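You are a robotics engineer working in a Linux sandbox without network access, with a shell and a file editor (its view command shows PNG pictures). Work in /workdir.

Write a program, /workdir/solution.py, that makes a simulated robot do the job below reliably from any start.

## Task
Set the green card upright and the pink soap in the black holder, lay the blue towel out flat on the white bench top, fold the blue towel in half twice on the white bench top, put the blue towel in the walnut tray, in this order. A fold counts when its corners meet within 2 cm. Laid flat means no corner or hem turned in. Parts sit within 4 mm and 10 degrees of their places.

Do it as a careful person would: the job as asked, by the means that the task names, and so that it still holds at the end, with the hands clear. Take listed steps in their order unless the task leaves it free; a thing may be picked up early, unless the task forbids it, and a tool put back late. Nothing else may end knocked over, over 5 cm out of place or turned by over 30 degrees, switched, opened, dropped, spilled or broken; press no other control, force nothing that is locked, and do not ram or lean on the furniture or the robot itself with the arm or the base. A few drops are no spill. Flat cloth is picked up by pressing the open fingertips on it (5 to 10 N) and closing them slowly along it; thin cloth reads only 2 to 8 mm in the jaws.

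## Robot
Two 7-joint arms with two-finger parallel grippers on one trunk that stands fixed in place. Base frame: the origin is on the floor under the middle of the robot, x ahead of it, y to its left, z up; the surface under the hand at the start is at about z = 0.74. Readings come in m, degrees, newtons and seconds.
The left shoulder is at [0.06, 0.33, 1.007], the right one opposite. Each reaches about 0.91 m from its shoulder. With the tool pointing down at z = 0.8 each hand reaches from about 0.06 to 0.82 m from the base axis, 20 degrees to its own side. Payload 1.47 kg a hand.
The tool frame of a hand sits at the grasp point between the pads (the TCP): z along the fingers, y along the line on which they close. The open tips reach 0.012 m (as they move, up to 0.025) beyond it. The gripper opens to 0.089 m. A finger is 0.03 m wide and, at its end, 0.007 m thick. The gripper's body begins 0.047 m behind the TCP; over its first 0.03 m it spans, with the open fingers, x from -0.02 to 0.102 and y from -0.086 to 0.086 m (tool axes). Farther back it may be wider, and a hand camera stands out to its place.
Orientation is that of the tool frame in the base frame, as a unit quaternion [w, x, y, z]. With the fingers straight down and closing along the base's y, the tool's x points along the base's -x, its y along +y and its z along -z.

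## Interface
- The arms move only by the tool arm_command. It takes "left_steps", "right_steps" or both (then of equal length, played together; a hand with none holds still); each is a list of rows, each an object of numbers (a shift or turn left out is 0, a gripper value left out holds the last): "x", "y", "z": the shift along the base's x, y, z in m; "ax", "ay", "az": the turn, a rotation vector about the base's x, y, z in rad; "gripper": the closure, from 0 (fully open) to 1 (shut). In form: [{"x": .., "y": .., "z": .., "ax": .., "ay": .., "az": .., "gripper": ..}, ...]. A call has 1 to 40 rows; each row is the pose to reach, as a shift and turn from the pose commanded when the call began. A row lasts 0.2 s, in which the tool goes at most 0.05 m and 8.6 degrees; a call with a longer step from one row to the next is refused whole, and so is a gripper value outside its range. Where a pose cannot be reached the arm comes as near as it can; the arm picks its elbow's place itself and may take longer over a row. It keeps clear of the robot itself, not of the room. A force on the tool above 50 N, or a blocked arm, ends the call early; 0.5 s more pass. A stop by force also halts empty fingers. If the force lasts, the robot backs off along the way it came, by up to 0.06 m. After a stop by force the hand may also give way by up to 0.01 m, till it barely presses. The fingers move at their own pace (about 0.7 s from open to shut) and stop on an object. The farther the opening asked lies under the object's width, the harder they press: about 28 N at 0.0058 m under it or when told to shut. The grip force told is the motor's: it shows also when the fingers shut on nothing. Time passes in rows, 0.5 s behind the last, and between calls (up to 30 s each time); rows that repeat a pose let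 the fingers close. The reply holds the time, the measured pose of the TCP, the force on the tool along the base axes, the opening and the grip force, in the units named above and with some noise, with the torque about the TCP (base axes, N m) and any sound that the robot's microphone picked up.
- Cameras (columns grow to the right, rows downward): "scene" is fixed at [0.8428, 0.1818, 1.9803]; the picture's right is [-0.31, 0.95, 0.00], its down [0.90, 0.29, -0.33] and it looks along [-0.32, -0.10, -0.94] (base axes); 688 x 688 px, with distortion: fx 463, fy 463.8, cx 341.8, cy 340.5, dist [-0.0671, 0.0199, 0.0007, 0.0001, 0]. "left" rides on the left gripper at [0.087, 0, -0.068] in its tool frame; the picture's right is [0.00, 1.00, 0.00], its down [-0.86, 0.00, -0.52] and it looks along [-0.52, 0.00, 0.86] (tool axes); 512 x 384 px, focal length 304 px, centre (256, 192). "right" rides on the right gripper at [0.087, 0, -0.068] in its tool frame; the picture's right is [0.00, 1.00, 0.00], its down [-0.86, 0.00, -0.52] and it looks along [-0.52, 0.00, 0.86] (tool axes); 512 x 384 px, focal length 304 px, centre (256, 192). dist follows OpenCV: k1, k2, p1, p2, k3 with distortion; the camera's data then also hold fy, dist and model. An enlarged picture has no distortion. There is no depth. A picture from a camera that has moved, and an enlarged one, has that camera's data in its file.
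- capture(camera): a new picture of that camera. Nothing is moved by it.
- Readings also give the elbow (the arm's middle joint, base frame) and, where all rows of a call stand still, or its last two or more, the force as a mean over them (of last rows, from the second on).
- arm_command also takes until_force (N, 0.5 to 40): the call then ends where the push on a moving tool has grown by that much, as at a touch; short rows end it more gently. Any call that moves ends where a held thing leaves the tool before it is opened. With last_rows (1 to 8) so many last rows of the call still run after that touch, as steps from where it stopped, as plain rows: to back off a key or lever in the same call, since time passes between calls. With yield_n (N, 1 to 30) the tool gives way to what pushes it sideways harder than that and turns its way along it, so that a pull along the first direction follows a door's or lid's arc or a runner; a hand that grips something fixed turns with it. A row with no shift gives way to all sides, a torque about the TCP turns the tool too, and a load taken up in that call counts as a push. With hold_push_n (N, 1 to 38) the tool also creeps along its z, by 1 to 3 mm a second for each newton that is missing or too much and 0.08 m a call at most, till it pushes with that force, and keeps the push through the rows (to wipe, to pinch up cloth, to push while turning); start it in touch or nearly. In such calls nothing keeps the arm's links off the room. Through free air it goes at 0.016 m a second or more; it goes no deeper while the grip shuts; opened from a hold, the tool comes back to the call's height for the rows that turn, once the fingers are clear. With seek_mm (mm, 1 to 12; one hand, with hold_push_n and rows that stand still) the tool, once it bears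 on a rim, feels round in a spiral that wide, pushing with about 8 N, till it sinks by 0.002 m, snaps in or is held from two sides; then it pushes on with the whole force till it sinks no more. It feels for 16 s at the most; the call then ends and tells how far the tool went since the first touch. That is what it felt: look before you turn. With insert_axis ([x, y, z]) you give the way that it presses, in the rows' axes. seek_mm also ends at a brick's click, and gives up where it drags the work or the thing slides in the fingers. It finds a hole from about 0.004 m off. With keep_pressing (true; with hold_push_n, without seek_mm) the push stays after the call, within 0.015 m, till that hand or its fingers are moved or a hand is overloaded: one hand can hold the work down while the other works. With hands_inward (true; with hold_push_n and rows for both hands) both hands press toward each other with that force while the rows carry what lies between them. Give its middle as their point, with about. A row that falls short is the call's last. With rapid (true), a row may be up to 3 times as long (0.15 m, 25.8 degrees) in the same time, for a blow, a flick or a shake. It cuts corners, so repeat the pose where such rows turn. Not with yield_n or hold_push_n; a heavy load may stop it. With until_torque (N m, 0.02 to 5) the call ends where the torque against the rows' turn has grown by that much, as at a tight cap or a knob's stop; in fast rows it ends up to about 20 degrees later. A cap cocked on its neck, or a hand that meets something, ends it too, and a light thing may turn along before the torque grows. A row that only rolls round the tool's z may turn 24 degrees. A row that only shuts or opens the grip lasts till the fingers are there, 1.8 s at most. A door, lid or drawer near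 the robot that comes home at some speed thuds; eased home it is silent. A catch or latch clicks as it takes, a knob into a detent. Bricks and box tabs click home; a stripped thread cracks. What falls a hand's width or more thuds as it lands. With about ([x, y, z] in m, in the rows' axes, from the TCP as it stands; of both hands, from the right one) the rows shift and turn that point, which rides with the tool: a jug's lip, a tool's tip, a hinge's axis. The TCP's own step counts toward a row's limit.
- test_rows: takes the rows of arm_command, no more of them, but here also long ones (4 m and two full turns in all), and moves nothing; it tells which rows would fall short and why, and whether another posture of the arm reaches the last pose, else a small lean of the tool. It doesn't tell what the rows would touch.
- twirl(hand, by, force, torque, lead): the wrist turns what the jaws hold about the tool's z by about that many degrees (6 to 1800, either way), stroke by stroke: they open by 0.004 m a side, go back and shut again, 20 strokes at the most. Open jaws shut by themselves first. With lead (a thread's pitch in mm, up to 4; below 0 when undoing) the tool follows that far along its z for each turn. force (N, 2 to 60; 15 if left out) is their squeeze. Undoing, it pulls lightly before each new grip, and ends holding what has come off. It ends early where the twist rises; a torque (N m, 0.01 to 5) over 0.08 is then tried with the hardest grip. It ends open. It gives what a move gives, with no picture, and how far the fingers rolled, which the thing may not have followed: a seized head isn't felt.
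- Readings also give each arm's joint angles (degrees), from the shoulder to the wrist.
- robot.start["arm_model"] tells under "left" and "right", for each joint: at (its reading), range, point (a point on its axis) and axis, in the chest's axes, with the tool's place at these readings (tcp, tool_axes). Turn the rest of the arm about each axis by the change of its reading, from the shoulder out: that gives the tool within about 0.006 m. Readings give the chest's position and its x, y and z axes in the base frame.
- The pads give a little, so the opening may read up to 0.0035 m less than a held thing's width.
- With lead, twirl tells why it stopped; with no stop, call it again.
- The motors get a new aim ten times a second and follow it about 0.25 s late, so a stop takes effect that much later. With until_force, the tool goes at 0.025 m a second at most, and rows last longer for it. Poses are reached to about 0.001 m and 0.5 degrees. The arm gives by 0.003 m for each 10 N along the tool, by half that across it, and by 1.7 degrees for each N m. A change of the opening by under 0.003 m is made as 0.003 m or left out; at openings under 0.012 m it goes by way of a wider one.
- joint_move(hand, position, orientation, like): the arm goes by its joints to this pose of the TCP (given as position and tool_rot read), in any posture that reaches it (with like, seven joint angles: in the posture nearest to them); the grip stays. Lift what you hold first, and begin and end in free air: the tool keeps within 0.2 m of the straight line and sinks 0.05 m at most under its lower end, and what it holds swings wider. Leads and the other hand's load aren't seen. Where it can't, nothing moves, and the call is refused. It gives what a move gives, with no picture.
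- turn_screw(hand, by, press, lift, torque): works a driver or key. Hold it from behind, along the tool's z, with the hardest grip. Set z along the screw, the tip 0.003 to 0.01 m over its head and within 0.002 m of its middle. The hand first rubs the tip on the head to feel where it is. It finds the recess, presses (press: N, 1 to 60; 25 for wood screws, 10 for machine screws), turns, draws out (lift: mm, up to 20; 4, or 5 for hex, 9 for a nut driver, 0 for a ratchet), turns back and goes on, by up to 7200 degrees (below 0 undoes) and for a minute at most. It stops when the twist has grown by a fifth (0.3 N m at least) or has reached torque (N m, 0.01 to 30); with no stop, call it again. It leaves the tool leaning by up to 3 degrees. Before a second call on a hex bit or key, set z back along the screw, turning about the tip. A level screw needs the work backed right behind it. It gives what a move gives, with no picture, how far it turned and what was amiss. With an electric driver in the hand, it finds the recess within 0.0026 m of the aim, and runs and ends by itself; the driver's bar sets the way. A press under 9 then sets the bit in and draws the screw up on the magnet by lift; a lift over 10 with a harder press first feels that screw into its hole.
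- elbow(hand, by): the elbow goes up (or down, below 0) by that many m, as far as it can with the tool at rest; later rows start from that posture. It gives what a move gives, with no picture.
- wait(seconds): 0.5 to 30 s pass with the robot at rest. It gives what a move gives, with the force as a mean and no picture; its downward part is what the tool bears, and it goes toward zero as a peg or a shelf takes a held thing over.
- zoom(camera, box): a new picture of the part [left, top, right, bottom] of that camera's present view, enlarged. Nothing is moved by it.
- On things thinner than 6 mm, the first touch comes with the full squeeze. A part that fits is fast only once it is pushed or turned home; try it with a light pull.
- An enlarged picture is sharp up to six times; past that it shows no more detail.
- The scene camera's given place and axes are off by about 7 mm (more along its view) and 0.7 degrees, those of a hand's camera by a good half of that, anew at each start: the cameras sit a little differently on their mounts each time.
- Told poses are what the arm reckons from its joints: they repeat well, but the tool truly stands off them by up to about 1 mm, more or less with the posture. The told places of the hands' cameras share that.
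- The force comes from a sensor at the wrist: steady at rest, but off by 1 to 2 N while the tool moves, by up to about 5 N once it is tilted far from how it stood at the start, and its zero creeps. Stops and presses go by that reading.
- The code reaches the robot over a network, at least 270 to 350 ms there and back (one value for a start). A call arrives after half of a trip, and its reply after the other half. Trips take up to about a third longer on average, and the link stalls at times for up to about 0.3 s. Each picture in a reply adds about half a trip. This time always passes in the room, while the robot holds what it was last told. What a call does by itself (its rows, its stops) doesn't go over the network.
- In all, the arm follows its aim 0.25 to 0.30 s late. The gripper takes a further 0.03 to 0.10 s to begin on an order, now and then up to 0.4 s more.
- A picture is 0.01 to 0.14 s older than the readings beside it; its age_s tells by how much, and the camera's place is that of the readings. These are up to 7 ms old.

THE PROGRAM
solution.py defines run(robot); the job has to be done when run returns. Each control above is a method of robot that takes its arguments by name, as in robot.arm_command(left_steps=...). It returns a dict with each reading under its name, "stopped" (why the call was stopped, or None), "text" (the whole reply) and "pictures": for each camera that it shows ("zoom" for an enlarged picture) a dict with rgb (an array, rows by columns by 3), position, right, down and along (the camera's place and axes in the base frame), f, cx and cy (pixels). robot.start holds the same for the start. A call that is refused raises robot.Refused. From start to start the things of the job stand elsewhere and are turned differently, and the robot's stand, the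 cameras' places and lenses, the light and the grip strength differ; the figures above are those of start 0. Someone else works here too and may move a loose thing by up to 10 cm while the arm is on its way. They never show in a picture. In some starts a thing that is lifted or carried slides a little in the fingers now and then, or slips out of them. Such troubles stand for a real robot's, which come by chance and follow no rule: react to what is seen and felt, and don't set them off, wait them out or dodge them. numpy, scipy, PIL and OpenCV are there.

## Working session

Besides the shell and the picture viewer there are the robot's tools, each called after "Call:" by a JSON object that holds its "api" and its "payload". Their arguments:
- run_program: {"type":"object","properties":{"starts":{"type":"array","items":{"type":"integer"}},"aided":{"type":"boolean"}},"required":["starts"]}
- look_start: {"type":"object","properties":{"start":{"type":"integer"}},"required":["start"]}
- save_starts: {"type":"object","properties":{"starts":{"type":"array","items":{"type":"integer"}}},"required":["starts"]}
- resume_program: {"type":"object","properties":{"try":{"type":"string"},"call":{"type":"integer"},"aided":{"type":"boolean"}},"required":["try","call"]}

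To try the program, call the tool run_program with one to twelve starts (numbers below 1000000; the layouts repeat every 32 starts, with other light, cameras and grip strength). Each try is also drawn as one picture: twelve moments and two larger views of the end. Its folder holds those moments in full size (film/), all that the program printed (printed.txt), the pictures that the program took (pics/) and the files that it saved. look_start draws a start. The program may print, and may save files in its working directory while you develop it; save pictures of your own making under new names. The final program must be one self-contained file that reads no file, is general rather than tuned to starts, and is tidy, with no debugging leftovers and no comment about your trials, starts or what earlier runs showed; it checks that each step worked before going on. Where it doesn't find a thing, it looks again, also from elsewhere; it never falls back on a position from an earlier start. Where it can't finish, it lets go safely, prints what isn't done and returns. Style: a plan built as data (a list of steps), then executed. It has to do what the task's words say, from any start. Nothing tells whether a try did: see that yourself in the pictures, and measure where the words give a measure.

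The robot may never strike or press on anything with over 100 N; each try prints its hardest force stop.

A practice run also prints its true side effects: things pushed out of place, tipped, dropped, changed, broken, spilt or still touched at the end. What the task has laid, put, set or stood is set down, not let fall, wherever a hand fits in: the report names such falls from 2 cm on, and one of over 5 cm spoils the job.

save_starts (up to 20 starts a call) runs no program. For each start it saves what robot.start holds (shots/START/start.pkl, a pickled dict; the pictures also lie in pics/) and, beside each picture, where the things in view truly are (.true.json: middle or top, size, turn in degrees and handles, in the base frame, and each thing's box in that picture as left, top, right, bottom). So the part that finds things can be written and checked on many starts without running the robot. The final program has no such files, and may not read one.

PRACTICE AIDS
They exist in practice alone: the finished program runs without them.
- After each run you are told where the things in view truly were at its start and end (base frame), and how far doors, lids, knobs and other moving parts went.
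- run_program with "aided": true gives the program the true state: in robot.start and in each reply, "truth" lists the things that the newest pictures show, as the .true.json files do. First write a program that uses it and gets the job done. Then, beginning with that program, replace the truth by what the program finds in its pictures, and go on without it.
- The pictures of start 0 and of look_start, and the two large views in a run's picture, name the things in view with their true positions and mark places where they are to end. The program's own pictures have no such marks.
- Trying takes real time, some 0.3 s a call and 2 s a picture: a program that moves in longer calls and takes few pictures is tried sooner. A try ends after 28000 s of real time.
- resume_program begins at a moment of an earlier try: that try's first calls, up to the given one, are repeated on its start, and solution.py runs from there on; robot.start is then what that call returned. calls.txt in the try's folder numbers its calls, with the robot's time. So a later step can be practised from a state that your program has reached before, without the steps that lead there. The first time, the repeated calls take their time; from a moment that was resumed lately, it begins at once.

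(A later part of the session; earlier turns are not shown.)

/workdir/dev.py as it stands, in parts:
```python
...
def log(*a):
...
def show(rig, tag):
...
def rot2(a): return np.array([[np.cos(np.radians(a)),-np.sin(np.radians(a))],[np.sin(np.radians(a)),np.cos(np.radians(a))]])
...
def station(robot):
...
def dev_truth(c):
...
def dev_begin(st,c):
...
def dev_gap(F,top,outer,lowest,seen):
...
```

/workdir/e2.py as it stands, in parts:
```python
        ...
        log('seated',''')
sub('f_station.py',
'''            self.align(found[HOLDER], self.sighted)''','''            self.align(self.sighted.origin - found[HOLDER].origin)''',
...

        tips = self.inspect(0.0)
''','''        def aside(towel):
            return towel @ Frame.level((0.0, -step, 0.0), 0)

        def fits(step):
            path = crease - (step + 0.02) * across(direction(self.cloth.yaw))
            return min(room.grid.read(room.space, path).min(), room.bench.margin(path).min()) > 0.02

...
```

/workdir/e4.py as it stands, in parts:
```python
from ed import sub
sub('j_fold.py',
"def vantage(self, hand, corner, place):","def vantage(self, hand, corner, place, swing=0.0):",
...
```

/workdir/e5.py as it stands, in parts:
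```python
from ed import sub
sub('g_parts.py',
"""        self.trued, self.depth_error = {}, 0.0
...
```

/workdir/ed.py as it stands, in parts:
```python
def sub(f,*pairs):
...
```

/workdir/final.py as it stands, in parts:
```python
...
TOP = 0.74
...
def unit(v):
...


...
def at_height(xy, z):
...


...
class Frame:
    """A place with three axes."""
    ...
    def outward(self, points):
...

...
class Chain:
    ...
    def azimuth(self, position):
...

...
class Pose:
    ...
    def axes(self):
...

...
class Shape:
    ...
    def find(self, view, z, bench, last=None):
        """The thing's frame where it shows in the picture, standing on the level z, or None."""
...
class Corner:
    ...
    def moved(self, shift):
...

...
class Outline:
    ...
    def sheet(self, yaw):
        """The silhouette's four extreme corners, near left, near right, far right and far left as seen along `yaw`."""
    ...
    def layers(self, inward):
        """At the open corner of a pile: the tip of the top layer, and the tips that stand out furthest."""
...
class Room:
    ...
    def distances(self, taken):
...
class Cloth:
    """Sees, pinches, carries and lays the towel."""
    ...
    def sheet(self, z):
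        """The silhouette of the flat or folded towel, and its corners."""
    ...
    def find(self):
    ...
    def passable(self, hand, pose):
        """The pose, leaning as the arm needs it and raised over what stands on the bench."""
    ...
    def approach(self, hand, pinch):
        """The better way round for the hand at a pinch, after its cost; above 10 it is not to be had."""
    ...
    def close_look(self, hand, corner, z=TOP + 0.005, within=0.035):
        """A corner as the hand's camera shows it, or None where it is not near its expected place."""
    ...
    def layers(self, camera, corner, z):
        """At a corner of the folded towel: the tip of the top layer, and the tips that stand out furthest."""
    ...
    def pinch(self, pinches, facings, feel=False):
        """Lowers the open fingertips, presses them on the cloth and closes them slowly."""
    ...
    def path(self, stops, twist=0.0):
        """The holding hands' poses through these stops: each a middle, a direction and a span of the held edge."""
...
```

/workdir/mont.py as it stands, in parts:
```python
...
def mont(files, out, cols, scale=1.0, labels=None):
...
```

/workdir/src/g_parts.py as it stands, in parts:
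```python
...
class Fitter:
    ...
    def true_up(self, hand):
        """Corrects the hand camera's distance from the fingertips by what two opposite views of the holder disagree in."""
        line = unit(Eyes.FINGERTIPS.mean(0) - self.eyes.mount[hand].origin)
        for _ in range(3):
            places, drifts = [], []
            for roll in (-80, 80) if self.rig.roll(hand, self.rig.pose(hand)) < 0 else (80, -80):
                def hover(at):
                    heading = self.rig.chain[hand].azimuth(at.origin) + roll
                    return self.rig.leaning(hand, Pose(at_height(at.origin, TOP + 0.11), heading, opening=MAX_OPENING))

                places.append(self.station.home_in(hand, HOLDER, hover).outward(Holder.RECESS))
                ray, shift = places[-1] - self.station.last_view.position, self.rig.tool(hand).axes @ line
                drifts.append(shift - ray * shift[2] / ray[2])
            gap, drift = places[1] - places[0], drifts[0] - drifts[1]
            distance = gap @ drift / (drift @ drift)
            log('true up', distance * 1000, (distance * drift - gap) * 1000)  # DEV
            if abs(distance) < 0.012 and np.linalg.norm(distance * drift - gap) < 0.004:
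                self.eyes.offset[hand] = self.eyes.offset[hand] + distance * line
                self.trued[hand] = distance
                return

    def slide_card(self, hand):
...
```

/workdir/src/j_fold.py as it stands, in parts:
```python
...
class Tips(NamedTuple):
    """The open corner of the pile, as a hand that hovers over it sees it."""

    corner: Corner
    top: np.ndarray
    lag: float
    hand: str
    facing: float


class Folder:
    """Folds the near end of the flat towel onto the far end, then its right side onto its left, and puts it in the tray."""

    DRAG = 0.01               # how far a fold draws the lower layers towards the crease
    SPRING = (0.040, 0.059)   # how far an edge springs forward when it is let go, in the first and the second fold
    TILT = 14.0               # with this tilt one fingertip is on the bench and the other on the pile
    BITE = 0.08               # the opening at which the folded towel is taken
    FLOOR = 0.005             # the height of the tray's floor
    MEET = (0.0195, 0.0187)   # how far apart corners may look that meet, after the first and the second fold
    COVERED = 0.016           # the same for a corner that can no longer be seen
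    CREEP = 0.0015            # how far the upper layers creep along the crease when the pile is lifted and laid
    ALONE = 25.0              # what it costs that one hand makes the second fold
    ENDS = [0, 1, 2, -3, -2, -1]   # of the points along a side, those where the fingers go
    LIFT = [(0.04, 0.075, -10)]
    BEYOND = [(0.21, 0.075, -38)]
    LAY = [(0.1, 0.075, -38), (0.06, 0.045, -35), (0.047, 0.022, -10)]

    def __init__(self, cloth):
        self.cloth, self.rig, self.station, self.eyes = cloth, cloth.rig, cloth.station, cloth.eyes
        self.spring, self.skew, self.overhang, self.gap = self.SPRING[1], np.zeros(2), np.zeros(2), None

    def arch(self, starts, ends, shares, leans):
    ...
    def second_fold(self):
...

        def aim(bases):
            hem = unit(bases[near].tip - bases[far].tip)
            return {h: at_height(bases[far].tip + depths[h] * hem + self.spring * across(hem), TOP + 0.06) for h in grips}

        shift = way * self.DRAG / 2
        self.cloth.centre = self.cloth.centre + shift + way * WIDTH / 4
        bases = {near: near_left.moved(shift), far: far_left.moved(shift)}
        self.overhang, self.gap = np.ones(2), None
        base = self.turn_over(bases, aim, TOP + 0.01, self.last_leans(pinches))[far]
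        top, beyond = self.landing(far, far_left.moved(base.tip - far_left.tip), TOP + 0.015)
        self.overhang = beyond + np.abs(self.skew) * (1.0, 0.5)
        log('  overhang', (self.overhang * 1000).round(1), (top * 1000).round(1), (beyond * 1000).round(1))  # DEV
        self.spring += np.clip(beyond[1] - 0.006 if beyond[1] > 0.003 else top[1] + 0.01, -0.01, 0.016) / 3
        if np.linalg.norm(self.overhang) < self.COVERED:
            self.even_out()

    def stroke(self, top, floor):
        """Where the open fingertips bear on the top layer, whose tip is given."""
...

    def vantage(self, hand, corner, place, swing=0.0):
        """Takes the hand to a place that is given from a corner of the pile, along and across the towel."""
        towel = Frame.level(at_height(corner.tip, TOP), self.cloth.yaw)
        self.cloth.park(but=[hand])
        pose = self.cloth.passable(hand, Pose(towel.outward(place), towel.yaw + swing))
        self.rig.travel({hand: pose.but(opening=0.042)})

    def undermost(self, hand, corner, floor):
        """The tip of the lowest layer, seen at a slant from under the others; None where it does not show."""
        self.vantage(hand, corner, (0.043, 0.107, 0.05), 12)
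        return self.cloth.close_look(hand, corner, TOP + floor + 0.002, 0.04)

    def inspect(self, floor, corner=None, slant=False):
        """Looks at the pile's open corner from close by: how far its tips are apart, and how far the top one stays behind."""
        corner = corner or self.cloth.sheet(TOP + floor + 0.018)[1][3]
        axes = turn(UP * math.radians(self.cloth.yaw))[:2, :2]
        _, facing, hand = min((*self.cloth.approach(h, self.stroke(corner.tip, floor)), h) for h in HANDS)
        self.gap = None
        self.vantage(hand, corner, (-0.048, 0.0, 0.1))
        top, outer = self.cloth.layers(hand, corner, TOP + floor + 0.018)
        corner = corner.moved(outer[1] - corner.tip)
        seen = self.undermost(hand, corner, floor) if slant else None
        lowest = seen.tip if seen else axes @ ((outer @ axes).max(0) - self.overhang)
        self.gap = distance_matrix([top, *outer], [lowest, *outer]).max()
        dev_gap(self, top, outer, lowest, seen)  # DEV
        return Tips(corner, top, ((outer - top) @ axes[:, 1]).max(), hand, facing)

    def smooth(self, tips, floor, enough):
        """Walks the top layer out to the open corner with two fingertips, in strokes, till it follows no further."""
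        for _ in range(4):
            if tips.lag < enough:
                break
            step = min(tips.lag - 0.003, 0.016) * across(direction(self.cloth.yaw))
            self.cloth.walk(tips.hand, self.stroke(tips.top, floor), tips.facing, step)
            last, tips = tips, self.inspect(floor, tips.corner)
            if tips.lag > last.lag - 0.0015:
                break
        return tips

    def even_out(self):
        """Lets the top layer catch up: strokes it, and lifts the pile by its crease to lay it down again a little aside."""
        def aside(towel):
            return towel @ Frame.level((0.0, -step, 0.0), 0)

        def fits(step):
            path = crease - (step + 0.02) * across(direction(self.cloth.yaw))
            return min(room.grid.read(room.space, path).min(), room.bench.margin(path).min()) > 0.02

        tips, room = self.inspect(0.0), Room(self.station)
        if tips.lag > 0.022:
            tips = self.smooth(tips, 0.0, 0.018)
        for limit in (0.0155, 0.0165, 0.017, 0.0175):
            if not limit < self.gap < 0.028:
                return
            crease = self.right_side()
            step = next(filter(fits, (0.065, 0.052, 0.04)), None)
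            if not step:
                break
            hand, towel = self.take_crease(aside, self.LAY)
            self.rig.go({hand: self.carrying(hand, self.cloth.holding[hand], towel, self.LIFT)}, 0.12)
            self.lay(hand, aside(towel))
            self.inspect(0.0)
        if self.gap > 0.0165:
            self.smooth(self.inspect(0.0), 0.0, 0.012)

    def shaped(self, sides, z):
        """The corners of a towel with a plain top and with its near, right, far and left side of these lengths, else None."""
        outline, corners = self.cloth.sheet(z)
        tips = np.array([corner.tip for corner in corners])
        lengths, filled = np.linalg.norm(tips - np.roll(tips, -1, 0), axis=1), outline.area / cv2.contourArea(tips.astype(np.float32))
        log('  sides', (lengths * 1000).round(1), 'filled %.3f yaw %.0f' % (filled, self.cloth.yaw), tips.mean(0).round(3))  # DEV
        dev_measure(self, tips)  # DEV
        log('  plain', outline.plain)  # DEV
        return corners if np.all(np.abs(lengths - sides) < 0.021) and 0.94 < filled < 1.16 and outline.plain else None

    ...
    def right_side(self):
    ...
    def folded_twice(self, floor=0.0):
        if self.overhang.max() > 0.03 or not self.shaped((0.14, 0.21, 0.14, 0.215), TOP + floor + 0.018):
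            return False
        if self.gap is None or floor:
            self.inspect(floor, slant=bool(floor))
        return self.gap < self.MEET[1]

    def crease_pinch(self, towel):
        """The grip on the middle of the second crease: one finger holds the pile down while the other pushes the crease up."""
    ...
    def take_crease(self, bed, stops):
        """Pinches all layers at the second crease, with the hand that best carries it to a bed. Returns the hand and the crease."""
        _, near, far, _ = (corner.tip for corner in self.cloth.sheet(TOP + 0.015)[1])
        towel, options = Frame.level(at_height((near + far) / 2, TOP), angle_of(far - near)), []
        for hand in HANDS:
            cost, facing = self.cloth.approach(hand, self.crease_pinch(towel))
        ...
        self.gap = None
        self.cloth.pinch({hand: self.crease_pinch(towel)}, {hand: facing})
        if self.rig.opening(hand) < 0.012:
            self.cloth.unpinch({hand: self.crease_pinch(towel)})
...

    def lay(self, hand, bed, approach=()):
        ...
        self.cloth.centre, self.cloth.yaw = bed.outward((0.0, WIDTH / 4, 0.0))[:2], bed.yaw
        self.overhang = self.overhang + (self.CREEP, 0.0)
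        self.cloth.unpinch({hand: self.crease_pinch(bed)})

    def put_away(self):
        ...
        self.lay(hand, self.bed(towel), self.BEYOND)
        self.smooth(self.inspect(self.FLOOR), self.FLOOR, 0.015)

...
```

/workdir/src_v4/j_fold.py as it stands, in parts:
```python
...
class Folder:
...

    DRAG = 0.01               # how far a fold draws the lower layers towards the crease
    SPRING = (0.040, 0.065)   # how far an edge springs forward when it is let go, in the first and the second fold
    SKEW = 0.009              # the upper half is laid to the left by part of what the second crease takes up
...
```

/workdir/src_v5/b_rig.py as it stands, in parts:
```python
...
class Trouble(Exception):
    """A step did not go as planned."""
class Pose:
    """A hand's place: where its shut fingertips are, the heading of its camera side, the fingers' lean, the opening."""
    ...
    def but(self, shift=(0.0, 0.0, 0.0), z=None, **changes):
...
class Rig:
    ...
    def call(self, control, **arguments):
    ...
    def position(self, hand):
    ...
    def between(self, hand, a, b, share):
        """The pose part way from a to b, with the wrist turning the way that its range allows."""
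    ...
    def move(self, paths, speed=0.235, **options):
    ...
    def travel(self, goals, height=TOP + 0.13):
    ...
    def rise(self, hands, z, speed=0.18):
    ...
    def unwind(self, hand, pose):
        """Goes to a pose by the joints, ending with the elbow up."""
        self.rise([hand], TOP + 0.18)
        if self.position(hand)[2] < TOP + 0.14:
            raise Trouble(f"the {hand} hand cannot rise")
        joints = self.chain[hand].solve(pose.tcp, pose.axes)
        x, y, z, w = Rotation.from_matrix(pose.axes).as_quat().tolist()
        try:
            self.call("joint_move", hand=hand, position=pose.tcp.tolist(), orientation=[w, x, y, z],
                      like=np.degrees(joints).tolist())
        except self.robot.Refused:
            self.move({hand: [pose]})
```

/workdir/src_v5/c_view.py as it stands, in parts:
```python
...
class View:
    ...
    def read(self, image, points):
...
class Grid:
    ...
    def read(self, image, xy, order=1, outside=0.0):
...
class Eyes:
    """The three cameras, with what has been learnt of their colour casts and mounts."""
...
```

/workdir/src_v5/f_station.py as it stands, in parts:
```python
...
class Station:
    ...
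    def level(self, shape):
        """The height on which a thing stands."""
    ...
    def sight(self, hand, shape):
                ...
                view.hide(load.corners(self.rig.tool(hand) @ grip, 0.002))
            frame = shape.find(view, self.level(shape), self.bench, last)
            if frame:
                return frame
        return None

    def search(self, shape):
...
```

```bash
cd /workdir; grep -h "true up" runs/1[2-4][0-9]_start*/log.txt | awk '{print $3}' | sort -n | awk '{a[NR]=$1} END{print NR; for(i=1;i<=8;i++)printf "%.1f ",a[i]; print "..."; for(i=NR-7;i<=NR;i++)printf "%.1f ",a[i]; print ""; print a[int(NR/2)]}'; grep -n "true up\|err(tool" runs/140_start186/log.txt | head; grep -n "STEP\|TROUBLE" runs/140_start186/log.txt | head -20; grep -n "STEP\|TROUBLE" runs/140_start190/log.txt | head -30; sed -n 1,128p src/d_shape.py
```

```text
93
-8.6 -5.3 -4.9 -4.9 -4.6 -4.4 -4.0 -3.7 ...
1.1 1.1 1.1 1.3 1.4 2.3 2.3 2.7 
-0.8579406835209554
5:true up -1.4652020987578893 [-0.5583 -0.0499 -0.0004]
9:   err(tool axes) held [ 1.195   0.6276 -0.9083] holder [ 0.1903 -0.4991  0.0035]
16:true up -8.62380062045249 [-0.4382 -1.417   0.0002]
1:[0 rt0] CK 0 STEP 0 get ready
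4:[20 rt17] CK 13 STEP 1 set the green card upright in the 
15:[87 rt66] CK 46 STEP 2 set the pink soap in the black hol
17:TROUBLE the pink soap does not stay in view
20:[167 rt130] CK 87 STEP 2 set the pink soap in the black hol
21:TROUBLE the pink soap does not stay in view
24:[242 rt186] CK 124 STEP 2 set the pink soap in the black hol
25:TROUBLE the pink soap does not stay in view
28:[314 rt238] CK 160 STEP 2 set the pink soap in the black hol
29:TROUBLE the pink soap does not stay in view
32:[386 rt291] CK 196 STEP 2 set the pink soap in the black hol
33:TROUBLE the pink soap does not stay in view
36:[458 rt345] CK 232 STEP 2 set the pink soap in the black hol
37:TROUBLE the pink soap does not stay in view
40:[530 rt397] CK 268 STEP 2 set the pink soap in the black hol
41:TROUBLE the pink soap does not stay in view
44:[602 rt451] CK 304 STEP 2 set the pink soap in the black hol
45:TROUBLE the pink soap does not stay in view
48:[678 rt507] CK 341 STEP 2 set the pink soap in the black hol
49:TROUBLE the pink soap does not stay in view
1:[0 rt0] CK 0 STEP 0 get ready
4:[26 rt20] CK 13 STEP 1 set the green card upright in the 
7:TROUBLE stopped in row 6 (left hand): the held thing left the tool; the commanded pose is now the measured one
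10:[62 rt44] CK 27 STEP 1 set the green card upright in the 
12:TROUBLE stopped in row 6 (left hand): the held thing left the tool; the commanded pose is now the measured one
15:[84 rt60] CK 37 STEP 1 set the green card upright in the 
25:[134 rt99] CK 62 STEP 2 set the pink soap in the black hol
34:[177 rt131] CK 84 STEP 3 lay the blue towel out flat
67:[297 rt338] CK 128 STEP 4 fold the blue towel in half
85:[335 rt404] CK 149 STEP 5 fold the blue towel in half again
103:TROUBLE the left hand cannot rise
105:TROUBLE the left hand cannot rise
107:TROUBLE the left hand cannot rise
110:TROUBLE the left hand cannot rise
112:TROUBLE the left hand cannot rise
113:[392 rt504] CK 176 STEP 3 lay the blue towel out flat
140:TROUBLE no short hem of the towel could be taken
142:TROUBLE the left hand cannot rise
144:TROUBLE the left hand cannot rise
146:[408 rt514] CK 190 STEP 3 lay the blue towel out flat
173:TROUBLE no short hem of the towel could be taken
175:TROUBLE the left hand cannot rise
177:TROUBLE the left hand cannot rise
179:[424 rt525] CK 204 STEP 3 lay the blue towel out flat
206:TROUBLE no short hem of the towel could be taken
208:TROUBLE the left hand cannot rise
210:TROUBLE the left hand cannot rise
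212:[441 rt537] CK 218 STEP 3 lay the blue towel out flat
239:TROUBLE no short hem of the towel could be taken
241:TROUBLE the left hand cannot rise


# ---------------------------------------------------------------- rigid things

def pinkness(view):
    hue = np.clip(np.minimum(view.red / 0.3, (view.blue + 0.07) / 0.12), 0.0, 1.0) * (view.red < 0.7)
    return hue * np.clip(view.shade / 0.45, 0.0, 1.0) ** 2


def greenness(view):
    return np.clip(np.minimum(0.05 - view.red, -view.blue) / 0.28, 0.0, 1.0)


def blueness(view):
    return np.clip(np.minimum((view.blue - view.red) / 0.66, view.blue / 0.25), 0.0, 1.0)


def darkness(view):
    return np.clip(1.3 * (1.0 - view.shade), 0.0, None)


def brownness(view):
    return np.clip((view.red - view.blue) / 0.28, 0.0, 1.0)


def ray_hits(eye, points, box):
    spans = (box[:, None] - eye) / (points - eye + 1e-12)
    return spans.min(0).max(1) < spans.max(0).min(1)


class Shape:
    """A rigid thing as a set of boxes, with the colour that sets it off."""

    LEVEL = (0.05, 0.05, 1e-5, 1e-5, 1e-5, 1.0)
    REACHES = (0.016, 0.012, 0.008, 0.004, 0.003, 0.002, 0.002)

    def __init__(self, name, boxes, colour, rounding=0.0, period=180, enough=0.5):
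        self.name, self.colour = name, colour
        self.rounding, self.period, self.enough = rounding, period, enough
        self.boxes = np.array(boxes, float)
        self.bounds = np.array([self.boxes[:, 0].min(0), self.boxes[:, 1].max(0)])
        self.size = self.bounds[1] - self.bounds[0]
        self.edges = [self.box_edges(box + [[rounding], [-rounding]]) for box in self.boxes]

    def corners(self, frame, margin=0.0):
        return frame.outward(box_corners(self.bounds + [[-margin, -margin, 0.0], [margin, margin, 0.0]]))

    def points(self, frame):
        return frame.outward(np.vstack([edges[0] for edges in self.edges]))

    def box_edges(self, box):
        """Points along a box's edges, each with the normals of the two faces that meet there."""
        rows = []
        for axis, i, j in product(range(3), (0, 1), (0, 1)):
            first, second = (axis + 1) % 3, (axis + 2) % 3
            count = max(3, int(40 * (box[1, axis] - box[0, axis]) / self.size.max()))
            for along in np.linspace(box[0, axis], box[1, axis], count + 2)[1:-1]:
                row = np.zeros((3, 3))
                row[0, [axis, first, second]] = along, box[i, first], box[j, second]
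                row[1, first], row[2, second] = 2 * i - 1, 2 * j - 1
                rows.append(row)
        return np.array(rows).transpose(1, 0, 2)

    def outline(self, view, frame):
        """Points of the outline as the camera sees it, and their outward normals, in the thing's own axes."""
        eye = frame.inward(view.position)
        found = []
        for index, (points, first, second) in enumerate(self.edges):
            a, b = np.sum((points - eye) * first, 1), np.sum((points - eye) * second, 1)
            normals = first * np.abs(b)[:, None] + second * np.abs(a)[:, None]
            normals /= np.linalg.norm(normals, axis=1, keepdims=True) + 1e-12
            points = points + self.rounding * normals
            keep = a * b < 0
            for other in np.delete(self.boxes, index, 0):
                keep &= ~ray_hits(eye, points + 0.0005 * normals, other)
            found.append(np.hstack([points, normals])[keep])
        return np.hsplit(np.vstack(found), 2)

    def fit(self, view, frame, image, freedom=LEVEL):
        """Draws the outline onto the picture's edges. Returns the frame and the share of the outline that lies on them."""
        pixel = np.linalg.norm(frame.origin - view.position) / view.focal[0]
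        moved, share = np.zeros(6), 0.0
        for reach in self.REACHES:
            points, normals = self.outline(view, frame)
            count = max(4, int(2 * reach / pixel))
            offsets = np.arange(-count - 2, count + 3) * pixel / 2
            lines = frame.outward(points[:, None] + offsets[:, None] * normals[:, None])
            profile, seen = view.read(image, lines), view.read(view.clear, lines) > 0.99
            fall = (profile[:, :-4] - profile[:, 4:]) * (seen[:, :-4] & seen[:, 4:])
            offsets, rows = offsets[2:-2], np.arange(len(points))
            best = offsets[np.argmax(fall * (1 - 0.4 * np.abs(offsets) / offsets[-1]), 1)]
            peak = np.maximum(fall, 0) ** 2 * (np.abs(offsets - best[:, None]) < 1.6 * pixel) + 1e-12
            gaps = peak @ offsets / peak.sum(1)
            strength = np.clip((fall[rows, np.searchsorted(offsets, best)] - 0.06) / 0.12, 0.0, 1.0)
            if strength.sum() < 8:
                return frame, 0.0
            slopes = np.hstack([normals, np.cross(points, normals)])
            step, stiffness = np.zeros(6), (0.001 / np.array(freedom)) ** 2
            for scale in (reach, reach / 3, max(reach / 6, pixel)):
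                weights = strength / (1 + ((gaps - slopes @ step) / scale) ** 2)
                step = np.linalg.solve(slopes.T * weights @ slopes + np.diag(stiffness),
                                       slopes.T @ (weights * gaps) - stiffness * moved)
            frame, moved = frame @ Frame(step[:3], turn(step[3:])), moved + step
            on_edge = strength * (np.abs(gaps - slopes @ step) < max(0.001, 1.2 * pixel))
            share = on_edge.sum() / max(seen[:, count + 2].sum(), 0.35 * len(points))
        return frame, share

    def likeness(self, view, frame, colour):
        """How well the picture's colours suit the thing in that place, up to 1."""
        points = frame.outward(np.random.default_rng(0).uniform(*self.bounds, (200, 3)))
        seen = view.read(view.clear, points) > 0.99
        return min(1.0, view.read(colour, points)[seen].sum() / max(seen.sum(), 60) / 0.4)

    def guesses(self, view, colour, z, bench):
        """Frames on the picture's patches that have about this thing's colour and size."""
        labels = cv2.connectedComponents(cv2.dilate(((colour > 0.5) * view.clear).astype(np.uint8), None))[1]
        for label, part in enumerate(ndimage.find_objects(labels), 1):
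            pixels = np.argwhere(labels[part] == label)[:, ::-1] + [part[1].start, part[0].start]
            if len(pixels) < 30:
                continue
            places = view.onto(pixels, z + self.bounds[:, 2].mean())[:, :2]
            places = places[(bench.margin(places) > 0.008) & (view.rays(pixels)[:, 2] < 0)]
            if len(places) < 30:
                continue
            middle, sides, angle = cv2.minAreaRect(places.astype(np.float32))
            if 0.5 < max(sides) / self.size.max() < 1.9:
                yield from (Frame.level(at_height(middle, z), angle + yaw) for yaw in (0, 90))
```

```bash
cd /workdir; for s in 161 185 188; do echo == $s; grep -n "STEP [56]\|GAP\|overhang\|sides" runs/140_start$s/log.txt | tail -16 | cut -c1-200; done; cat ed.py; sed -n 1,208p src/c_view.py | grep -n "def \|class "
```

```text
== 161
77:  sides [296.  222.9 292.3 219.1] filled 1.026 yaw -1 [0.522 0.011]
82:[302 rt364] CK 154 STEP 5 fold the blue towel in half again
94:  overhang [ 0.  15.6] [-3.3 -1.1] [ 0.  14.9]
97:  GAP 17.9 TRUE 17.0 kept base err [1, -3] top err [-1, -2] outer err [-1, -1] [[-1, -2], [2, 14], [1, -3]]
104:  GAP 15.6 TRUE 17.5 kept base err [1, -2] top err [-1, -2] outer err [-3, -1] [[-1, -2], [4, 15], [5, 1]]
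107:  sides [149.8 213.1 150.1 215.6] filled 1.063 yaw -7 [0.523 0.021]
110:[387 rt487] CK 194 STEP 6 put the blue towel in the walnut t
117:  GAP 15.9 TRUE 22.7 kept base err [4, 5] top err [-1, 0] outer err [-3, 0] [[3, 0], [9, 21], [10, 6]]
123:  sides [156.4 218.6 153.5 197.9] filled 1.077 yaw -26 [ 0.488 -0.335]
129:  GAP 16.0 TRUE 22.7 kept base err [4, 5] top err [-2, -1] outer err [-3, 0] [[3, 0], [9, 21], [10, 6]]
== 185
86:  sides [295.3 215.8 291.7 214.2] filled 1.038 yaw -1 [0.522 0.013]
91:[312 rt445] CK 148 STEP 5 fold the blue towel in half again
103:  overhang [7.3 7.2] [-8.3 -6.9] [0.  7.2]
106:  GAP 15.3 TRUE 16.0 kept base err [-6, -4] top err [-2, 0] outer err [1, -1] [[-8, 0], [-3, 4], [-3, -12]]
109:  sides [138.2 217.4 148.9 215.9] filled 1.083 yaw -0 [0.523 0.086]
112:[362 rt518] CK 173 STEP 6 put the blue towel in the walnut t
119:  GAP 12.8 TRUE 11.4 kept base err [-7, -7] top err [0, -1] outer err [0, 0] [[-6, -3], [2, -1], [1, -11]]
125:  sides [137.7 216.7 147.5 213.5] filled 1.071 yaw 10 [ 0.561 -0.321]
131:  GAP 12.8 TRUE 11.4 kept base err [-7, -7] top err [-1, -1] outer err [0, 1] [[-6, -3], [2, -1], [1, -11]]
== 188
90:  sides [292.7 219.8 288.8 213.8] filled 1.019 yaw -7 [0.532 0.125]
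95:[346 rt469] CK 156 STEP 5 fold the blue towel in half again
107:  overhang [4.5 6.2] [ -6.6 -12.5] [0.  5.7]
110:  GAP 19.9 TRUE 19.2 kept base err [0, -5] top err [-1, -2] outer err [1, -1] [[3, -2], [2, 2], [1, -17]]
117:  GAP 19.5 TRUE 18.4 kept base err [-2, -3] top err [-1, -3] outer err [1, -2] [[3, 0], [2, 4], [2, -14]]
124:  GAP 18.7 TRUE 17.5 kept base err [-2, -3] top err [0, -2] outer err [1, -1] [[4, -1], [3, 4], [4, -14]]
128:  GAP 17.4 TRUE 17.5 kept base err [-2, -4] top err [-1, -1] outer err [1, -1] [[4, -1], [3, 4], [4, -14]]
130:  GAP 17.3 TRUE 16.1 kept base err [-1, -2] top err [1, -2] outer err [2, -1] [[4, 0], [3, 5], [5, -11]]
133:  sides [137.5 211.8 146.2 217.5] filled 1.083 yaw -13 [0.521 0.06 ]
136:[495 rt642] CK 223 STEP 6 put the blue towel in the walnut t
143:  GAP 14.0 TRUE 13.0 kept base err [-3, 0] top err [-1, -1] outer err [0, 0] [[6, -1], [6, 6], [6, -7]]
149:  sides [135.1 212.3 146.  215.6] filled 1.088 yaw -4 [ 0.514 -0.177]
155:  GAP 14.2 TRUE 13.0 kept base err [-3, -1] top err [-1, -2] outer err [0, -1] [[6, -1], [6, 6], [6, -7]]
def sub(f,*pairs):
    f='/workdir/src/'+f if '/' not in f else f
    s=open(f).read()
    for a,b in zip(pairs[::2],pairs[1::2]):
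        assert s.count(a)==1,(f,a,s.count(a))
        s=s.replace(a,b)
    open(f,'w').write(s)
5:class View:
8:    def __init__(self, picture):
20:    def hide(self, points):
26:    def colour(self):
31:    def red(self):
35:    def blue(self):
39:    def shade(self):
47:    def read(self, image, points):
51:    def project(self, points):
63:    def rays(self, pixels):
69:    def onto(self, pixels, z):
74:    def inside(self, pixels, margin=0):
78:class Grid:
81:    def __init__(self, low, high, cell):
85:    def place(self, cells):
88:    def index(self, xy):
91:    def places(self, mask):
94:    def read(self, image, xy, order=1, outside=0.0):
99:    def from_above(self, view, z, image=None):
108:class Bench:
113:    def __init__(self, view):
130:    def high(self):
133:    def margin(self, points):
139:class Eyes:
144:    def __init__(self, rig, pictures):
151:    def correct(self, camera, view):
167:    def look(self, camera, points=None):
181:    def balance(self, camera, view, points):
188:    def gauge(self, hand, view):
```

```bash
cd /workdir; cp -r src src_v6; cat > e6.py <<'EOF'
from ed import sub
sub('j_fold.py','SPRING = (0.040, 0.059)','SPRING = (0.040, 0.065)')
sub('b_rig.py','''        self.rise([hand], TOP + 0.18)
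        if self.position(hand)[2] < TOP + 0.14:
            raise Trouble(f"the {hand} hand cannot rise")
''','''        self.rise([hand], TOP + 0.18)
        if self.position(hand)[2] < TOP + 0.14:
            self.call("elbow", hand=hand, by=0.3)
            self.rise([hand], TOP + 0.18)
        if TOP + 0.06 < self.position(hand)[2] < TOP + 0.14:
            self.move({hand: [self.between(hand, self.pose(hand), pose, 0.5)]})
        if self.position(hand)[2] < TOP + 0.1:
            raise Trouble(f"the {hand} hand cannot rise")
''')
sub('f_station.py','''            frame = shape.find(view, self.level(shape), self.bench, last)
            if frame:
                return frame
        return None
''','''            for error in (0.0, 0.004, -0.004):   # the camera's height may be that far off
                frame = shape.find(view, self.level(shape) + error, self.bench, last)
                if frame:
                    ray = frame.origin - view.position
                    return Frame(at_height(frame.origin - ray * error / ray[2], self.level(shape)), frame.axes)
        return None
''')
sub('g_parts.py','''        line = unit(Eyes.FINGERTIPS.mean(0) - self.eyes.mount[hand].origin)
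        for _ in range(3):
            places, drifts = [], []
            for roll in (-80, 80) if self.rig.roll(hand, self.rig.pose(hand)) < 0 else (80, -80):
                def hover(at):
                    heading = self.rig.chain[hand].azimuth(at.origin) + roll
''','''        line, distances = unit(Eyes.FINGERTIPS.mean(0) - self.eyes.mount[hand].origin), []
        for swing in (0, 35, -35):
            places, drifts = [], []
            for roll in (-80, 80) if self.rig.roll(hand, self.rig.pose(hand)) < 0 else (80, -80):
                def hover(at):
                    heading = self.rig.chain[hand].azimuth(at.origin) + roll + swing
''','''            if abs(distance) < 0.012 and np.linalg.norm(distance * drift - gap) < 0.004:
                self.eyes.offset[hand] = self.eyes.offset[hand] + distance * line
                self.trued[hand] = distance
                return
''','''            if abs(distance) < 0.0055 and np.linalg.norm(distance * drift - gap) < 0.004:
                break
            distances.append(distance)
        else:
            distance = np.clip(np.median(distances), -0.0055, 0.0055)
        self.eyes.offset[hand] = self.eyes.offset[hand] + distance * line
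        self.trued[hand] = distance
''')
EOF
python3 e6.py; sed -n 139,208p src/c_view.py
cat > solution.py <<'EOF'
exec(open('/workdir/dev.py').read())
def run(robot):
    st,_=station(robot); c=Cloth(st); dev_begin(st,c); F=Folder(c); rig=st.rig
    corner=c.sheet(TOP+0.018)[1][3]
    _, facing, hand = min((*c.approach(h, F.stroke(corner.tip, 0.0)), h) for h in HANDS)
    F.vantage(hand, corner, (-0.048, 0.0, 0.1))
    top, outer = c.layers(hand, corner, TOP + 0.018)
    corner = corner.moved(outer[1] - corner.tip)
    towel = Frame.level(at_height(corner.tip, TOP), c.yaw)
    for place,swing in (((0.03,0.10,0.05),12),((0.01,0.09,0.045),20),((0.02,0.06,0.045),35),((-0.02,0.08,0.045),40),((0.06,0.06,0.04),70)):
        pose = c.passable(hand, Pose(towel.outward(place), towel.yaw + swing))
        rig.travel({hand: pose.but(opening=0.0)},TOP+0.07)
        rig.call('capture',camera=hand)
        k=c.close_look(hand, corner, TOP + 0.002, 0.04)
        C,_=dev_truth(c); C=C[np.argsort(C[:,2])]; R=rot2(c.yaw)
        log(rig.n,hand,place,swing,None if k is None else ((k.tip-C[0,:2])@R*1000).round(1),((C[1:,:2]-C[0,:2])@R*1000).round().tolist(),((C[:,2]-TOP)*1000).round())
EOF
```

```text
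class Eyes:
    """The three cameras, with what has been learnt of their colour casts and mounts."""

    FINGERTIPS = np.array([[0.0124, -0.0506, 0.012], [0.0124, 0.0506, 0.012]])

    def __init__(self, rig, pictures):
        self.rig = rig
        self.whole = {camera: View(picture) for camera, picture in pictures.items()}
        self.mount = {h: rig.tool(h).inverse() @ Frame(self.whole[h].position, self.whole[h].axes) for h in HANDS}
        self.cast = {camera: np.ones(3) for camera in pictures}
        self.offset = {camera: np.zeros(3) for camera in pictures}

    def correct(self, camera, view):
        view.cast = self.cast[camera]
        if camera == "scene":
            view.position = view.position + self.offset[camera]
            for solid in self.rig.solids("left") + self.rig.solids("right"):
                view.hide(solid)
            return view
        tool, opening = self.rig.tool(camera), self.rig.opening(camera)
        view.position = view.position + tool.axes @ self.offset[camera]
        for side in (-1, 1):
            inner, tip = side * (opening / 2 - 0.001), tip_reach(opening) + 0.001
            end = box_corners([(-0.017, inner, -0.035), (0.017, inner + side * 0.011, tip)])
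            knuckle = box_corners([(-0.02, inner, -0.045), (0.02, inner + side * 0.035, -0.028)])
            view.hide(tool.outward(np.vstack([end, knuckle])))
        return view

    def look(self, camera, points=None):
        """A new picture, enlarged to the part that holds these points."""
        if points is None:
            return self.correct(camera, View(self.rig.call("capture", camera=camera)["pictures"][camera]))
        whole = copy(self.whole[camera])
        if camera in HANDS:
            frame = self.rig.tool(camera) @ self.mount[camera]
            whole.position, whole.axes = frame.origin, frame.axes
        pixels = np.clip(whole.project(points), 0, whole.size)
        size = whole.size * np.clip(np.max(np.ptp(pixels, axis=0) / whole.size), 1 / 6, 1.0)
        low = np.clip((pixels.min(0) + pixels.max(0) - size) / 2, 0, whole.size - size)
        reply = self.rig.call("zoom", camera=camera, box=np.round(np.r_[low, low + size]).astype(int).tolist())
        return self.correct(camera, View(reply["pictures"]["zoom"]))

    def balance(self, camera, view, points):
        """Takes the colour seen at these points for white."""
        pixels = np.round(view.project(points)).astype(int)
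        columns, rows = pixels[view.inside(pixels)].T
        white = np.median(view.rgb[rows, columns], axis=0) + 4.0
        self.cast[camera] = white / white[1]

    def gauge(self, hand, view):
        """Finds the camera's true place on the hand from the open fingertips, seen against the bare bench."""
        tool, rays = self.rig.tool(hand), []
        for tip in self.FINGERTIPS:
            low = np.round(view.project(tool.outward(tip))).astype(int) - [45, 35]
            part = view.rgb[low[1]:low[1] + 70, low[0]:low[0] + 90].max(-1).astype(np.float32)
            part = cv2.resize(part, None, fx=4, fy=4, interpolation=cv2.INTER_LINEAR)
            labels = ndimage.label(part < (np.percentile(part, 2) + np.median(part)) / 2)[0]
            dark = labels == np.argmax(np.bincount(labels[-1, 60:-60], minlength=2)[1:]) + 1
            top = np.argmax(dark.sum(1) > 24)
            if not 8 < top < 260 or not 40 < dark[top + 7].sum() < 120:
                return False
            pixel = np.array([np.argwhere(dark[top + 2:top + 8])[:, 1].mean() + 0.5, top]) / 4 - 0.5 + low
            rays.append(unit(view.rays(pixel) @ tool.axes))
        normals = np.array([np.eye(3) - np.outer(ray, ray) for ray in rays])
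        gaps = np.einsum("nij,nj->ni", normals, self.FINGERTIPS - tool.inward(view.position))
        offset = np.linalg.solve(normals.sum(0), gaps.sum(0))
        if np.linalg.norm(offset) > 0.025 or np.abs(normals @ offset - gaps).max() > 0.0015:
            return False
        self.offset[hand] = self.offset[hand] + offset
        return True
```

Call:
{"api": "resume_program", "payload": {"try": "140_start161", "call": 194, "aided": true}}

```text
start 161: the program ran to its end; ended at 410 s after 18 calls; force stops 0; side effects: none; picture: runs/141_start161/film.png
truly, at the start (base frame, m): black holder middle [0.336, 0.272, 0.755], turned 38.0 degrees; green card middle [0.522, 0.369, 0.783], turned -124.0 degrees; pink soap middle [0.322, 0.44, 0.749], turned 140.0 degrees; blue towel middle [0.432, 0.089, 0.759], its own corners [[0.373, 0.058, 0.743], [0.498, 0.002, 0.743], [0.502, 0.258, 0.743], [0.304, 0.058, 0.758]], 32% lying open; white bench top top [0.579, 0.05, 0.74], turned -90.0 degrees; tray top [0.486, -0.336, 0.745], turned -113.0 degrees; cream card middle [0.556, 0.346, 0.783], turned -124.0 degrees; red card middle [0.591, 0.322, 0.783], turned -124.0 degrees; oak card rack middle [0.556, 0.346, 0.751], turned -124.0 degrees; walnut tray middle [0.486, -0.336, 0.752], turned -113.0 degrees
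truly, at the end (base frame, m): blue towel middle [0.518, 0.012, 0.755], its own corners [[0.635, 0.046, 0.767], [0.636, 0.054, 0.743], [0.635, 0.054, 0.749], [0.637, 0.059, 0.761]], 24% lying open; white bench top top [0.579, 0.05, 0.74], turned -90.0 degrees; tray top [0.486, -0.336, 0.745], turned -113.0 degrees; red card middle [0.591, 0.322, 0.783], turned -124.0 degrees; cream card middle [0.556, 0.346, 0.783], turned -124.0 degrees; oak card rack middle [0.556, 0.346, 0.751], turned -124.0 degrees; walnut tray middle [0.486, -0.336, 0.752], turned -113.0 degrees
```

```bash
cd /workdir; cat runs/141_start161/log.txt | cut -c1-220; ls runs/141_start161/pics | grep png; cat pc.py
```

```text
resumed /workdir/runs/140_start161/ck_194.pkl
[390 rt342] look 195 area 0.24 open 0.24 | 1.0 #0 d251 | 1.7 #2 d223 | 5.8 #3 d1
  layers 197 left est [[1, 8], [-2, 14], [-2, 14]] 14.0 | true [[-1, 0], [0, 5], [0, -8]] SPREAD 13.2 top err [-1, -1]
  close 200 left doubt 3.7 moved [ 1. -4.] #1 d1.4
200 left (0.03, 0.1, 0.05) 12 [-0.7  1.2] [[-1.0, -0.0], [0.0, 5.0], [0.0, -8.0]] [ 3.  9. 21. 27.]
  close 203 left doubt 4.1 moved [ 0. -3.] #2 d1.6
203 left (0.01, 0.09, 0.045) 20 [-1.6  1.3] [[-1.0, -0.0], [0.0, 5.0], [0.0, -8.0]] [ 3.  9. 21. 27.]
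  close 206 left none
206 left (0.02, 0.06, 0.045) 35 None [[-1.0, -0.0], [0.0, 5.0], [0.0, -8.0]] [ 3.  9. 21. 27.]
  close 209 left doubt 6.7 moved [ 1. -4.] #2 d1.0
209 left (-0.02, 0.08, 0.045) 40 [-1.   0.8] [[-1.0, -0.0], [0.0, 5.0], [0.0, -8.0]] [ 3.  9. 21. 27.]
  close 212 left none
212 left (0.06, 0.06, 0.04) 70 None [[-1.0, -0.0], [0.0, 5.0], [0.0, -8.0]] [ 3.  9. 21. 27.]
232_zoom.png
233_zoom.png
235_zoom.png
237_left.png
238_zoom.png
240_left.png
241_zoom.png
243_left.png
244_zoom.png
247_left.png
248_zoom.png
250_left.png
251_zoom.png
# pc.py H COLS run:first-last ...  -> sheet of the pictures made by those calls
import sys,glob
from mont import *
a=sys.argv[1:]; H=int(a.pop(0)); cols=int(a.pop(0)); ims=[]; names=[]
for spec in a:
    run,rs=spec.split(':'); d=glob.glob('runs/'+run.replace('_','_start'))[0]
    calls=[int(l.split()[0]) for l in open(d+'/calls.txt') if l.split()[-1] in('zoom','capture')]
    fs=[f for f in sorted(glob.glob(d+'/pics/*.png'),key=lambda f:int(f.split('/')[-1].split('_')[0])) if '/000_' not in f]
    calls=calls[len(calls)-len(fs):] if len(fs)<len(calls) else calls
    for r in rs.split(','):
        lo,hi=(list(map(int,r.split('-')))*2)[:2]
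        for c,f in zip(calls,fs):
            if lo<=c<=hi: ims.append(cv2.imread(f)); names.append(f'{run}:{c}')
    print(run,len(calls),len(fs))
ims=[cv2.resize(i,(int(i.shape[1]*H/i.shape[0]),H),interpolation=cv2.INTER_AREA) for i in ims]
mont(ims,'v/a.png',cols,1,names)
```

```bash
cd /workdir; python3 -c "
from mont import *
import glob
d='runs/141_start161/pics/'
fs=['235_zoom','237_left','238_zoom','240_left','241_zoom','246_left','247_left','248_zoom']
import os
fs=[f for f in fs if os.path.exists(d+f+'.png')]
ims=[cv2.resize(cv2.imread(d+f+'.png'),(480,360)) for f in fs]
mont(ims,'v/a.png',4,1,fs)"
```

```text
(no output)
```

View /workdir/v/a.png

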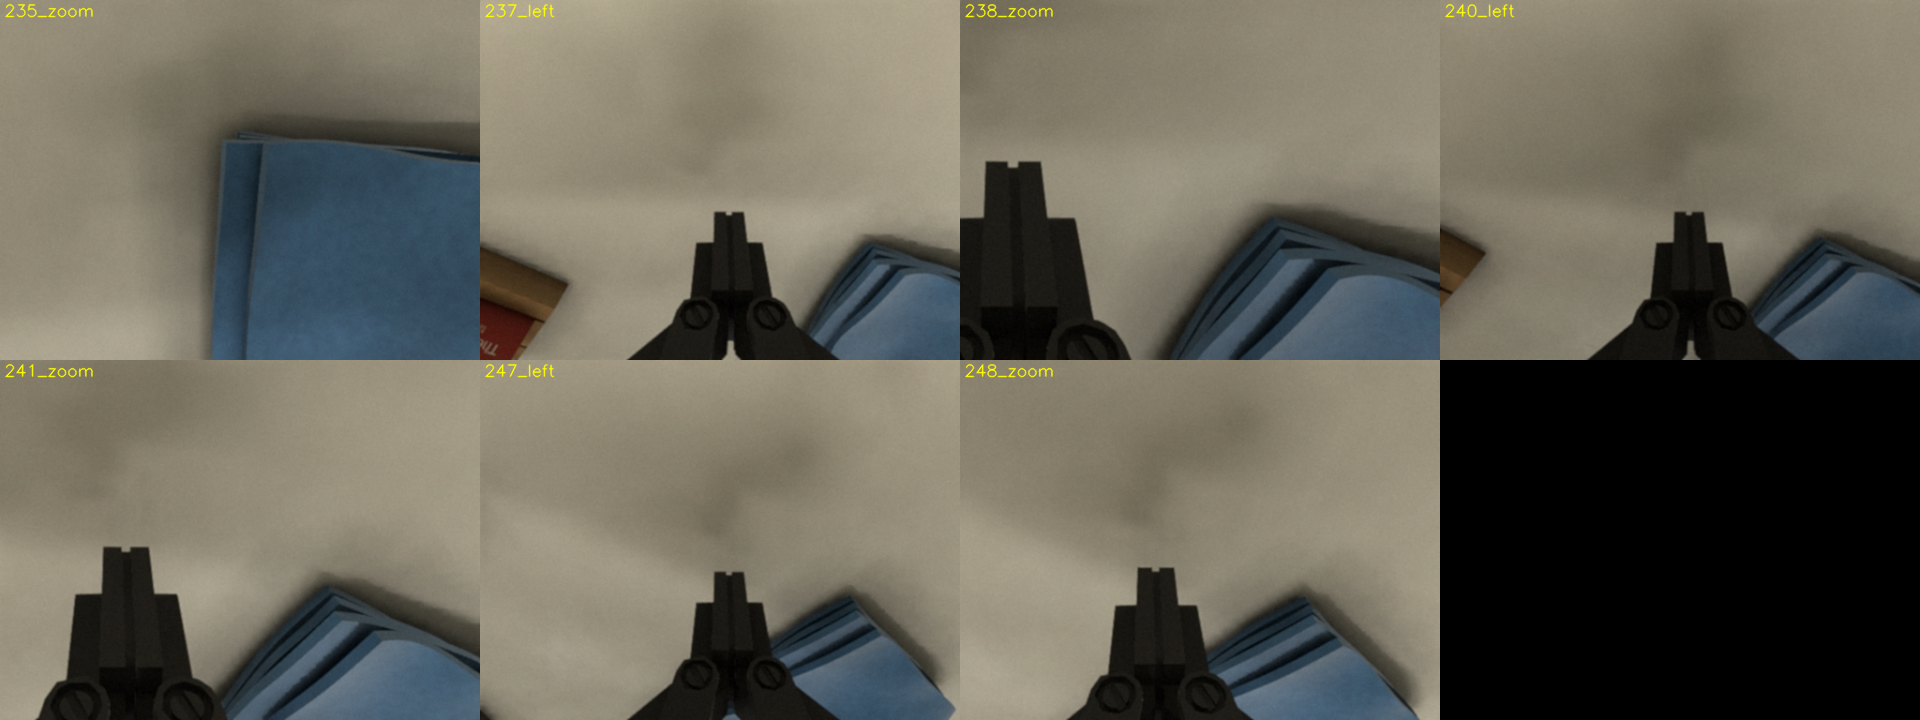

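```bash
cd /workdir; cat > e7.py <<'EOF'
from ed import sub
sub('j_fold.py','''    lag: float
    hand: str
''','''    lag: float
    gap: float
    hand: str
''',
'''        self.spring, self.skew, self.overhang, self.gap = self.SPRING[1], np.zeros(2), np.zeros(2), None
''','''        self.spring, self.skew, self.overhang = self.SPRING[1], np.zeros(2), np.zeros(2)
''',
'''        self.overhang, self.gap = np.ones(2), None
''','''        self.overhang = np.ones(2)
''',
'''        if np.linalg.norm(self.overhang) < self.COVERED:
            self.even_out()
''','''        if self.overhang.max() < self.ASTRAY:
            self.even_out()
''',
'''    MEET = (0.0195, 0.0187)   # how far apart corners may look that meet, after the first and the second fold
    COVERED = 0.016           # the same for a corner that can no longer be seen
    CREEP = 0.0015            # how far the upper layers creep along the crease when the pile is lifted and laid
''','''    MEET = (0.0195, 0.0188)   # how far apart corners may look that meet, after the first and the second fold
    ASTRAY = 0.026            # upper layers that seem to overhang by this much are past mending
''',
'''        self.rig.travel({hand: pose.but(opening=0.042)})

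    def undermost(self, hand, corner, floor):
        """The tip of the lowest layer, seen at a slant from under the others; None where it does not show."""
        self.vantage(hand, corner, (0.043, 0.107, 0.05), 12)
        return self.cloth.close_look(hand, corner, TOP + floor + 0.002, 0.04)

    def inspect(self, floor, corner=None, slant=False):
''','''        self.rig.travel({hand: pose.but(opening=opening)})

    def undermost(self, hand, corner, floor):
        """The tip of the lowest layer, seen at a slant from under the others; None where it does not show."""
        for place, swing in (((0.022, 0.097, 0.05), 15), ((-0.015, 0.1, 0.045), 35)):
            self.vantage(hand, corner, place, swing, 0.0)
            seen = self.cloth.close_look(hand, corner, TOP + floor + 0.002, 0.04)
            if seen:
                return seen.tip
        return None

    def inspect(self, floor, corner=None, slant=True):
''',
'def vantage(self, hand, corner, place, swing=0.0):','def vantage(self, hand, corner, place, swing=0.0, opening=0.042):',
'''        self.gap = None
        self.vantage(hand, corner, (-0.048, 0.0, 0.1))
''','''        self.vantage(hand, corner, (-0.048, 0.0, 0.1))
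''',
'''        lowest = seen.tip if seen else axes @ ((outer @ axes).max(0) - self.overhang)
        self.gap = distance_matrix([top, *outer], [lowest, *outer]).max()
        dev_gap(self, top, outer, lowest, seen)  # DEV
        return Tips(corner, top, ((outer - top) @ axes[:, 1]).max(), hand, facing)
''','''        if seen is not None:
            self.overhang = (outer @ axes).max(0) - seen @ axes
        lowest = axes @ ((outer @ axes).max(0) - self.overhang)
        gap = distance_matrix([top, *outer], [lowest, *outer]).max()
        self.gap = gap; dev_gap(self, top, outer, lowest, seen is not None)  # DEV
        return Tips(corner, top, ((outer - top) @ axes[:, 1]).max(), gap, hand, facing)
''',
'''self.inspect(floor, tips.corner)
''','''self.inspect(floor, tips.corner, slant=False)
''',
'''            if not limit < self.gap < 0.028:
                return
            crease = self.right_side()
''','''            if not limit < tips.gap < 0.028:
                return
            if np.linalg.norm(self.overhang) > 0.012:
                break
            crease = self.right_side()
''',
'''            self.inspect(0.0)
        if self.gap > 0.0165:
            self.smooth(self.inspect(0.0), 0.0, 0.012)

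    def shaped(self, sides, z):
        """The corners of a towel with a plain top and with its near, right, far and left side of these lengths, else None."""
''','''            tips = self.inspect(0.0)
        if tips.gap > 0.0165:
            self.smooth(self.inspect(0.0, slant=False), 0.0, 0.012)

    def shaped(self, sides, z, leeway=0.021):
        """The corners of a towel with a plain top and with its near, right, far and left side of these lengths, else None."""
''',
'np.all(np.abs(lengths - sides) < 0.021)','np.all(np.abs(lengths - sides) < leeway)',
'''        if self.overhang.max() > 0.03 or not self.shaped((0.14, 0.21, 0.14, 0.215), TOP + floor + 0.018):
            return False
        if self.gap is None or floor:
            self.inspect(floor, slant=bool(floor))
        return self.gap < self.MEET[1]
''','''        if self.overhang.max() > self.ASTRAY:
            return False
        corners = self.shaped((0.139, 0.21, 0.141, 0.216), TOP + floor + 0.018, (0.015, 0.019, 0.018, 0.017))
        return bool(corners) and self.inspect(floor, corners[3]).gap < self.MEET[1]
''',
'''        self.gap = None
        self.cloth.pinch({hand: self.crease_pinch(towel)}, {hand: facing})
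''','''        self.cloth.pinch({hand: self.crease_pinch(towel)}, {hand: facing})
''',
'''        self.overhang = self.overhang + (self.CREEP, 0.0)
''','''        self.overhang = self.overhang * 1.2 + 0.001   # the upper layers creep on a little
''',
'self.smooth(self.inspect(self.FLOOR), self.FLOOR, 0.015)','self.smooth(self.inspect(self.FLOOR, slant=False), self.FLOOR, 0.015)')
EOF
python3 e7.py; python3 build.py; python3 chk.py; cat > solution.py <<'EOF'
exec(open('/workdir/dev.py').read())
MAXT=950; MAXBACK=2
EOF
grep -n "" runs/140_start190/calls.txt | sed -n 165,178p
```

```text
2357 lines
undefined set()
unused []
unused stores {'_'} set()
longest 143
165:165 378.1 s zoom
166:166 378.6 s zoom
167:167 381.8 s arm_command
168:168 382.1 s capture
169:169 383.9 s arm_command
170:170 385.1 s arm_command
171:171 385.5 s zoom
172:172 387.3 s arm_command
173:173 388.4 s arm_command
174:174 389.4 s arm_command
175:175 390.5 s arm_command
176:176 391.6 s arm_command
177:177 394.1 s arm_command
178:178 395.2 s arm_command
```

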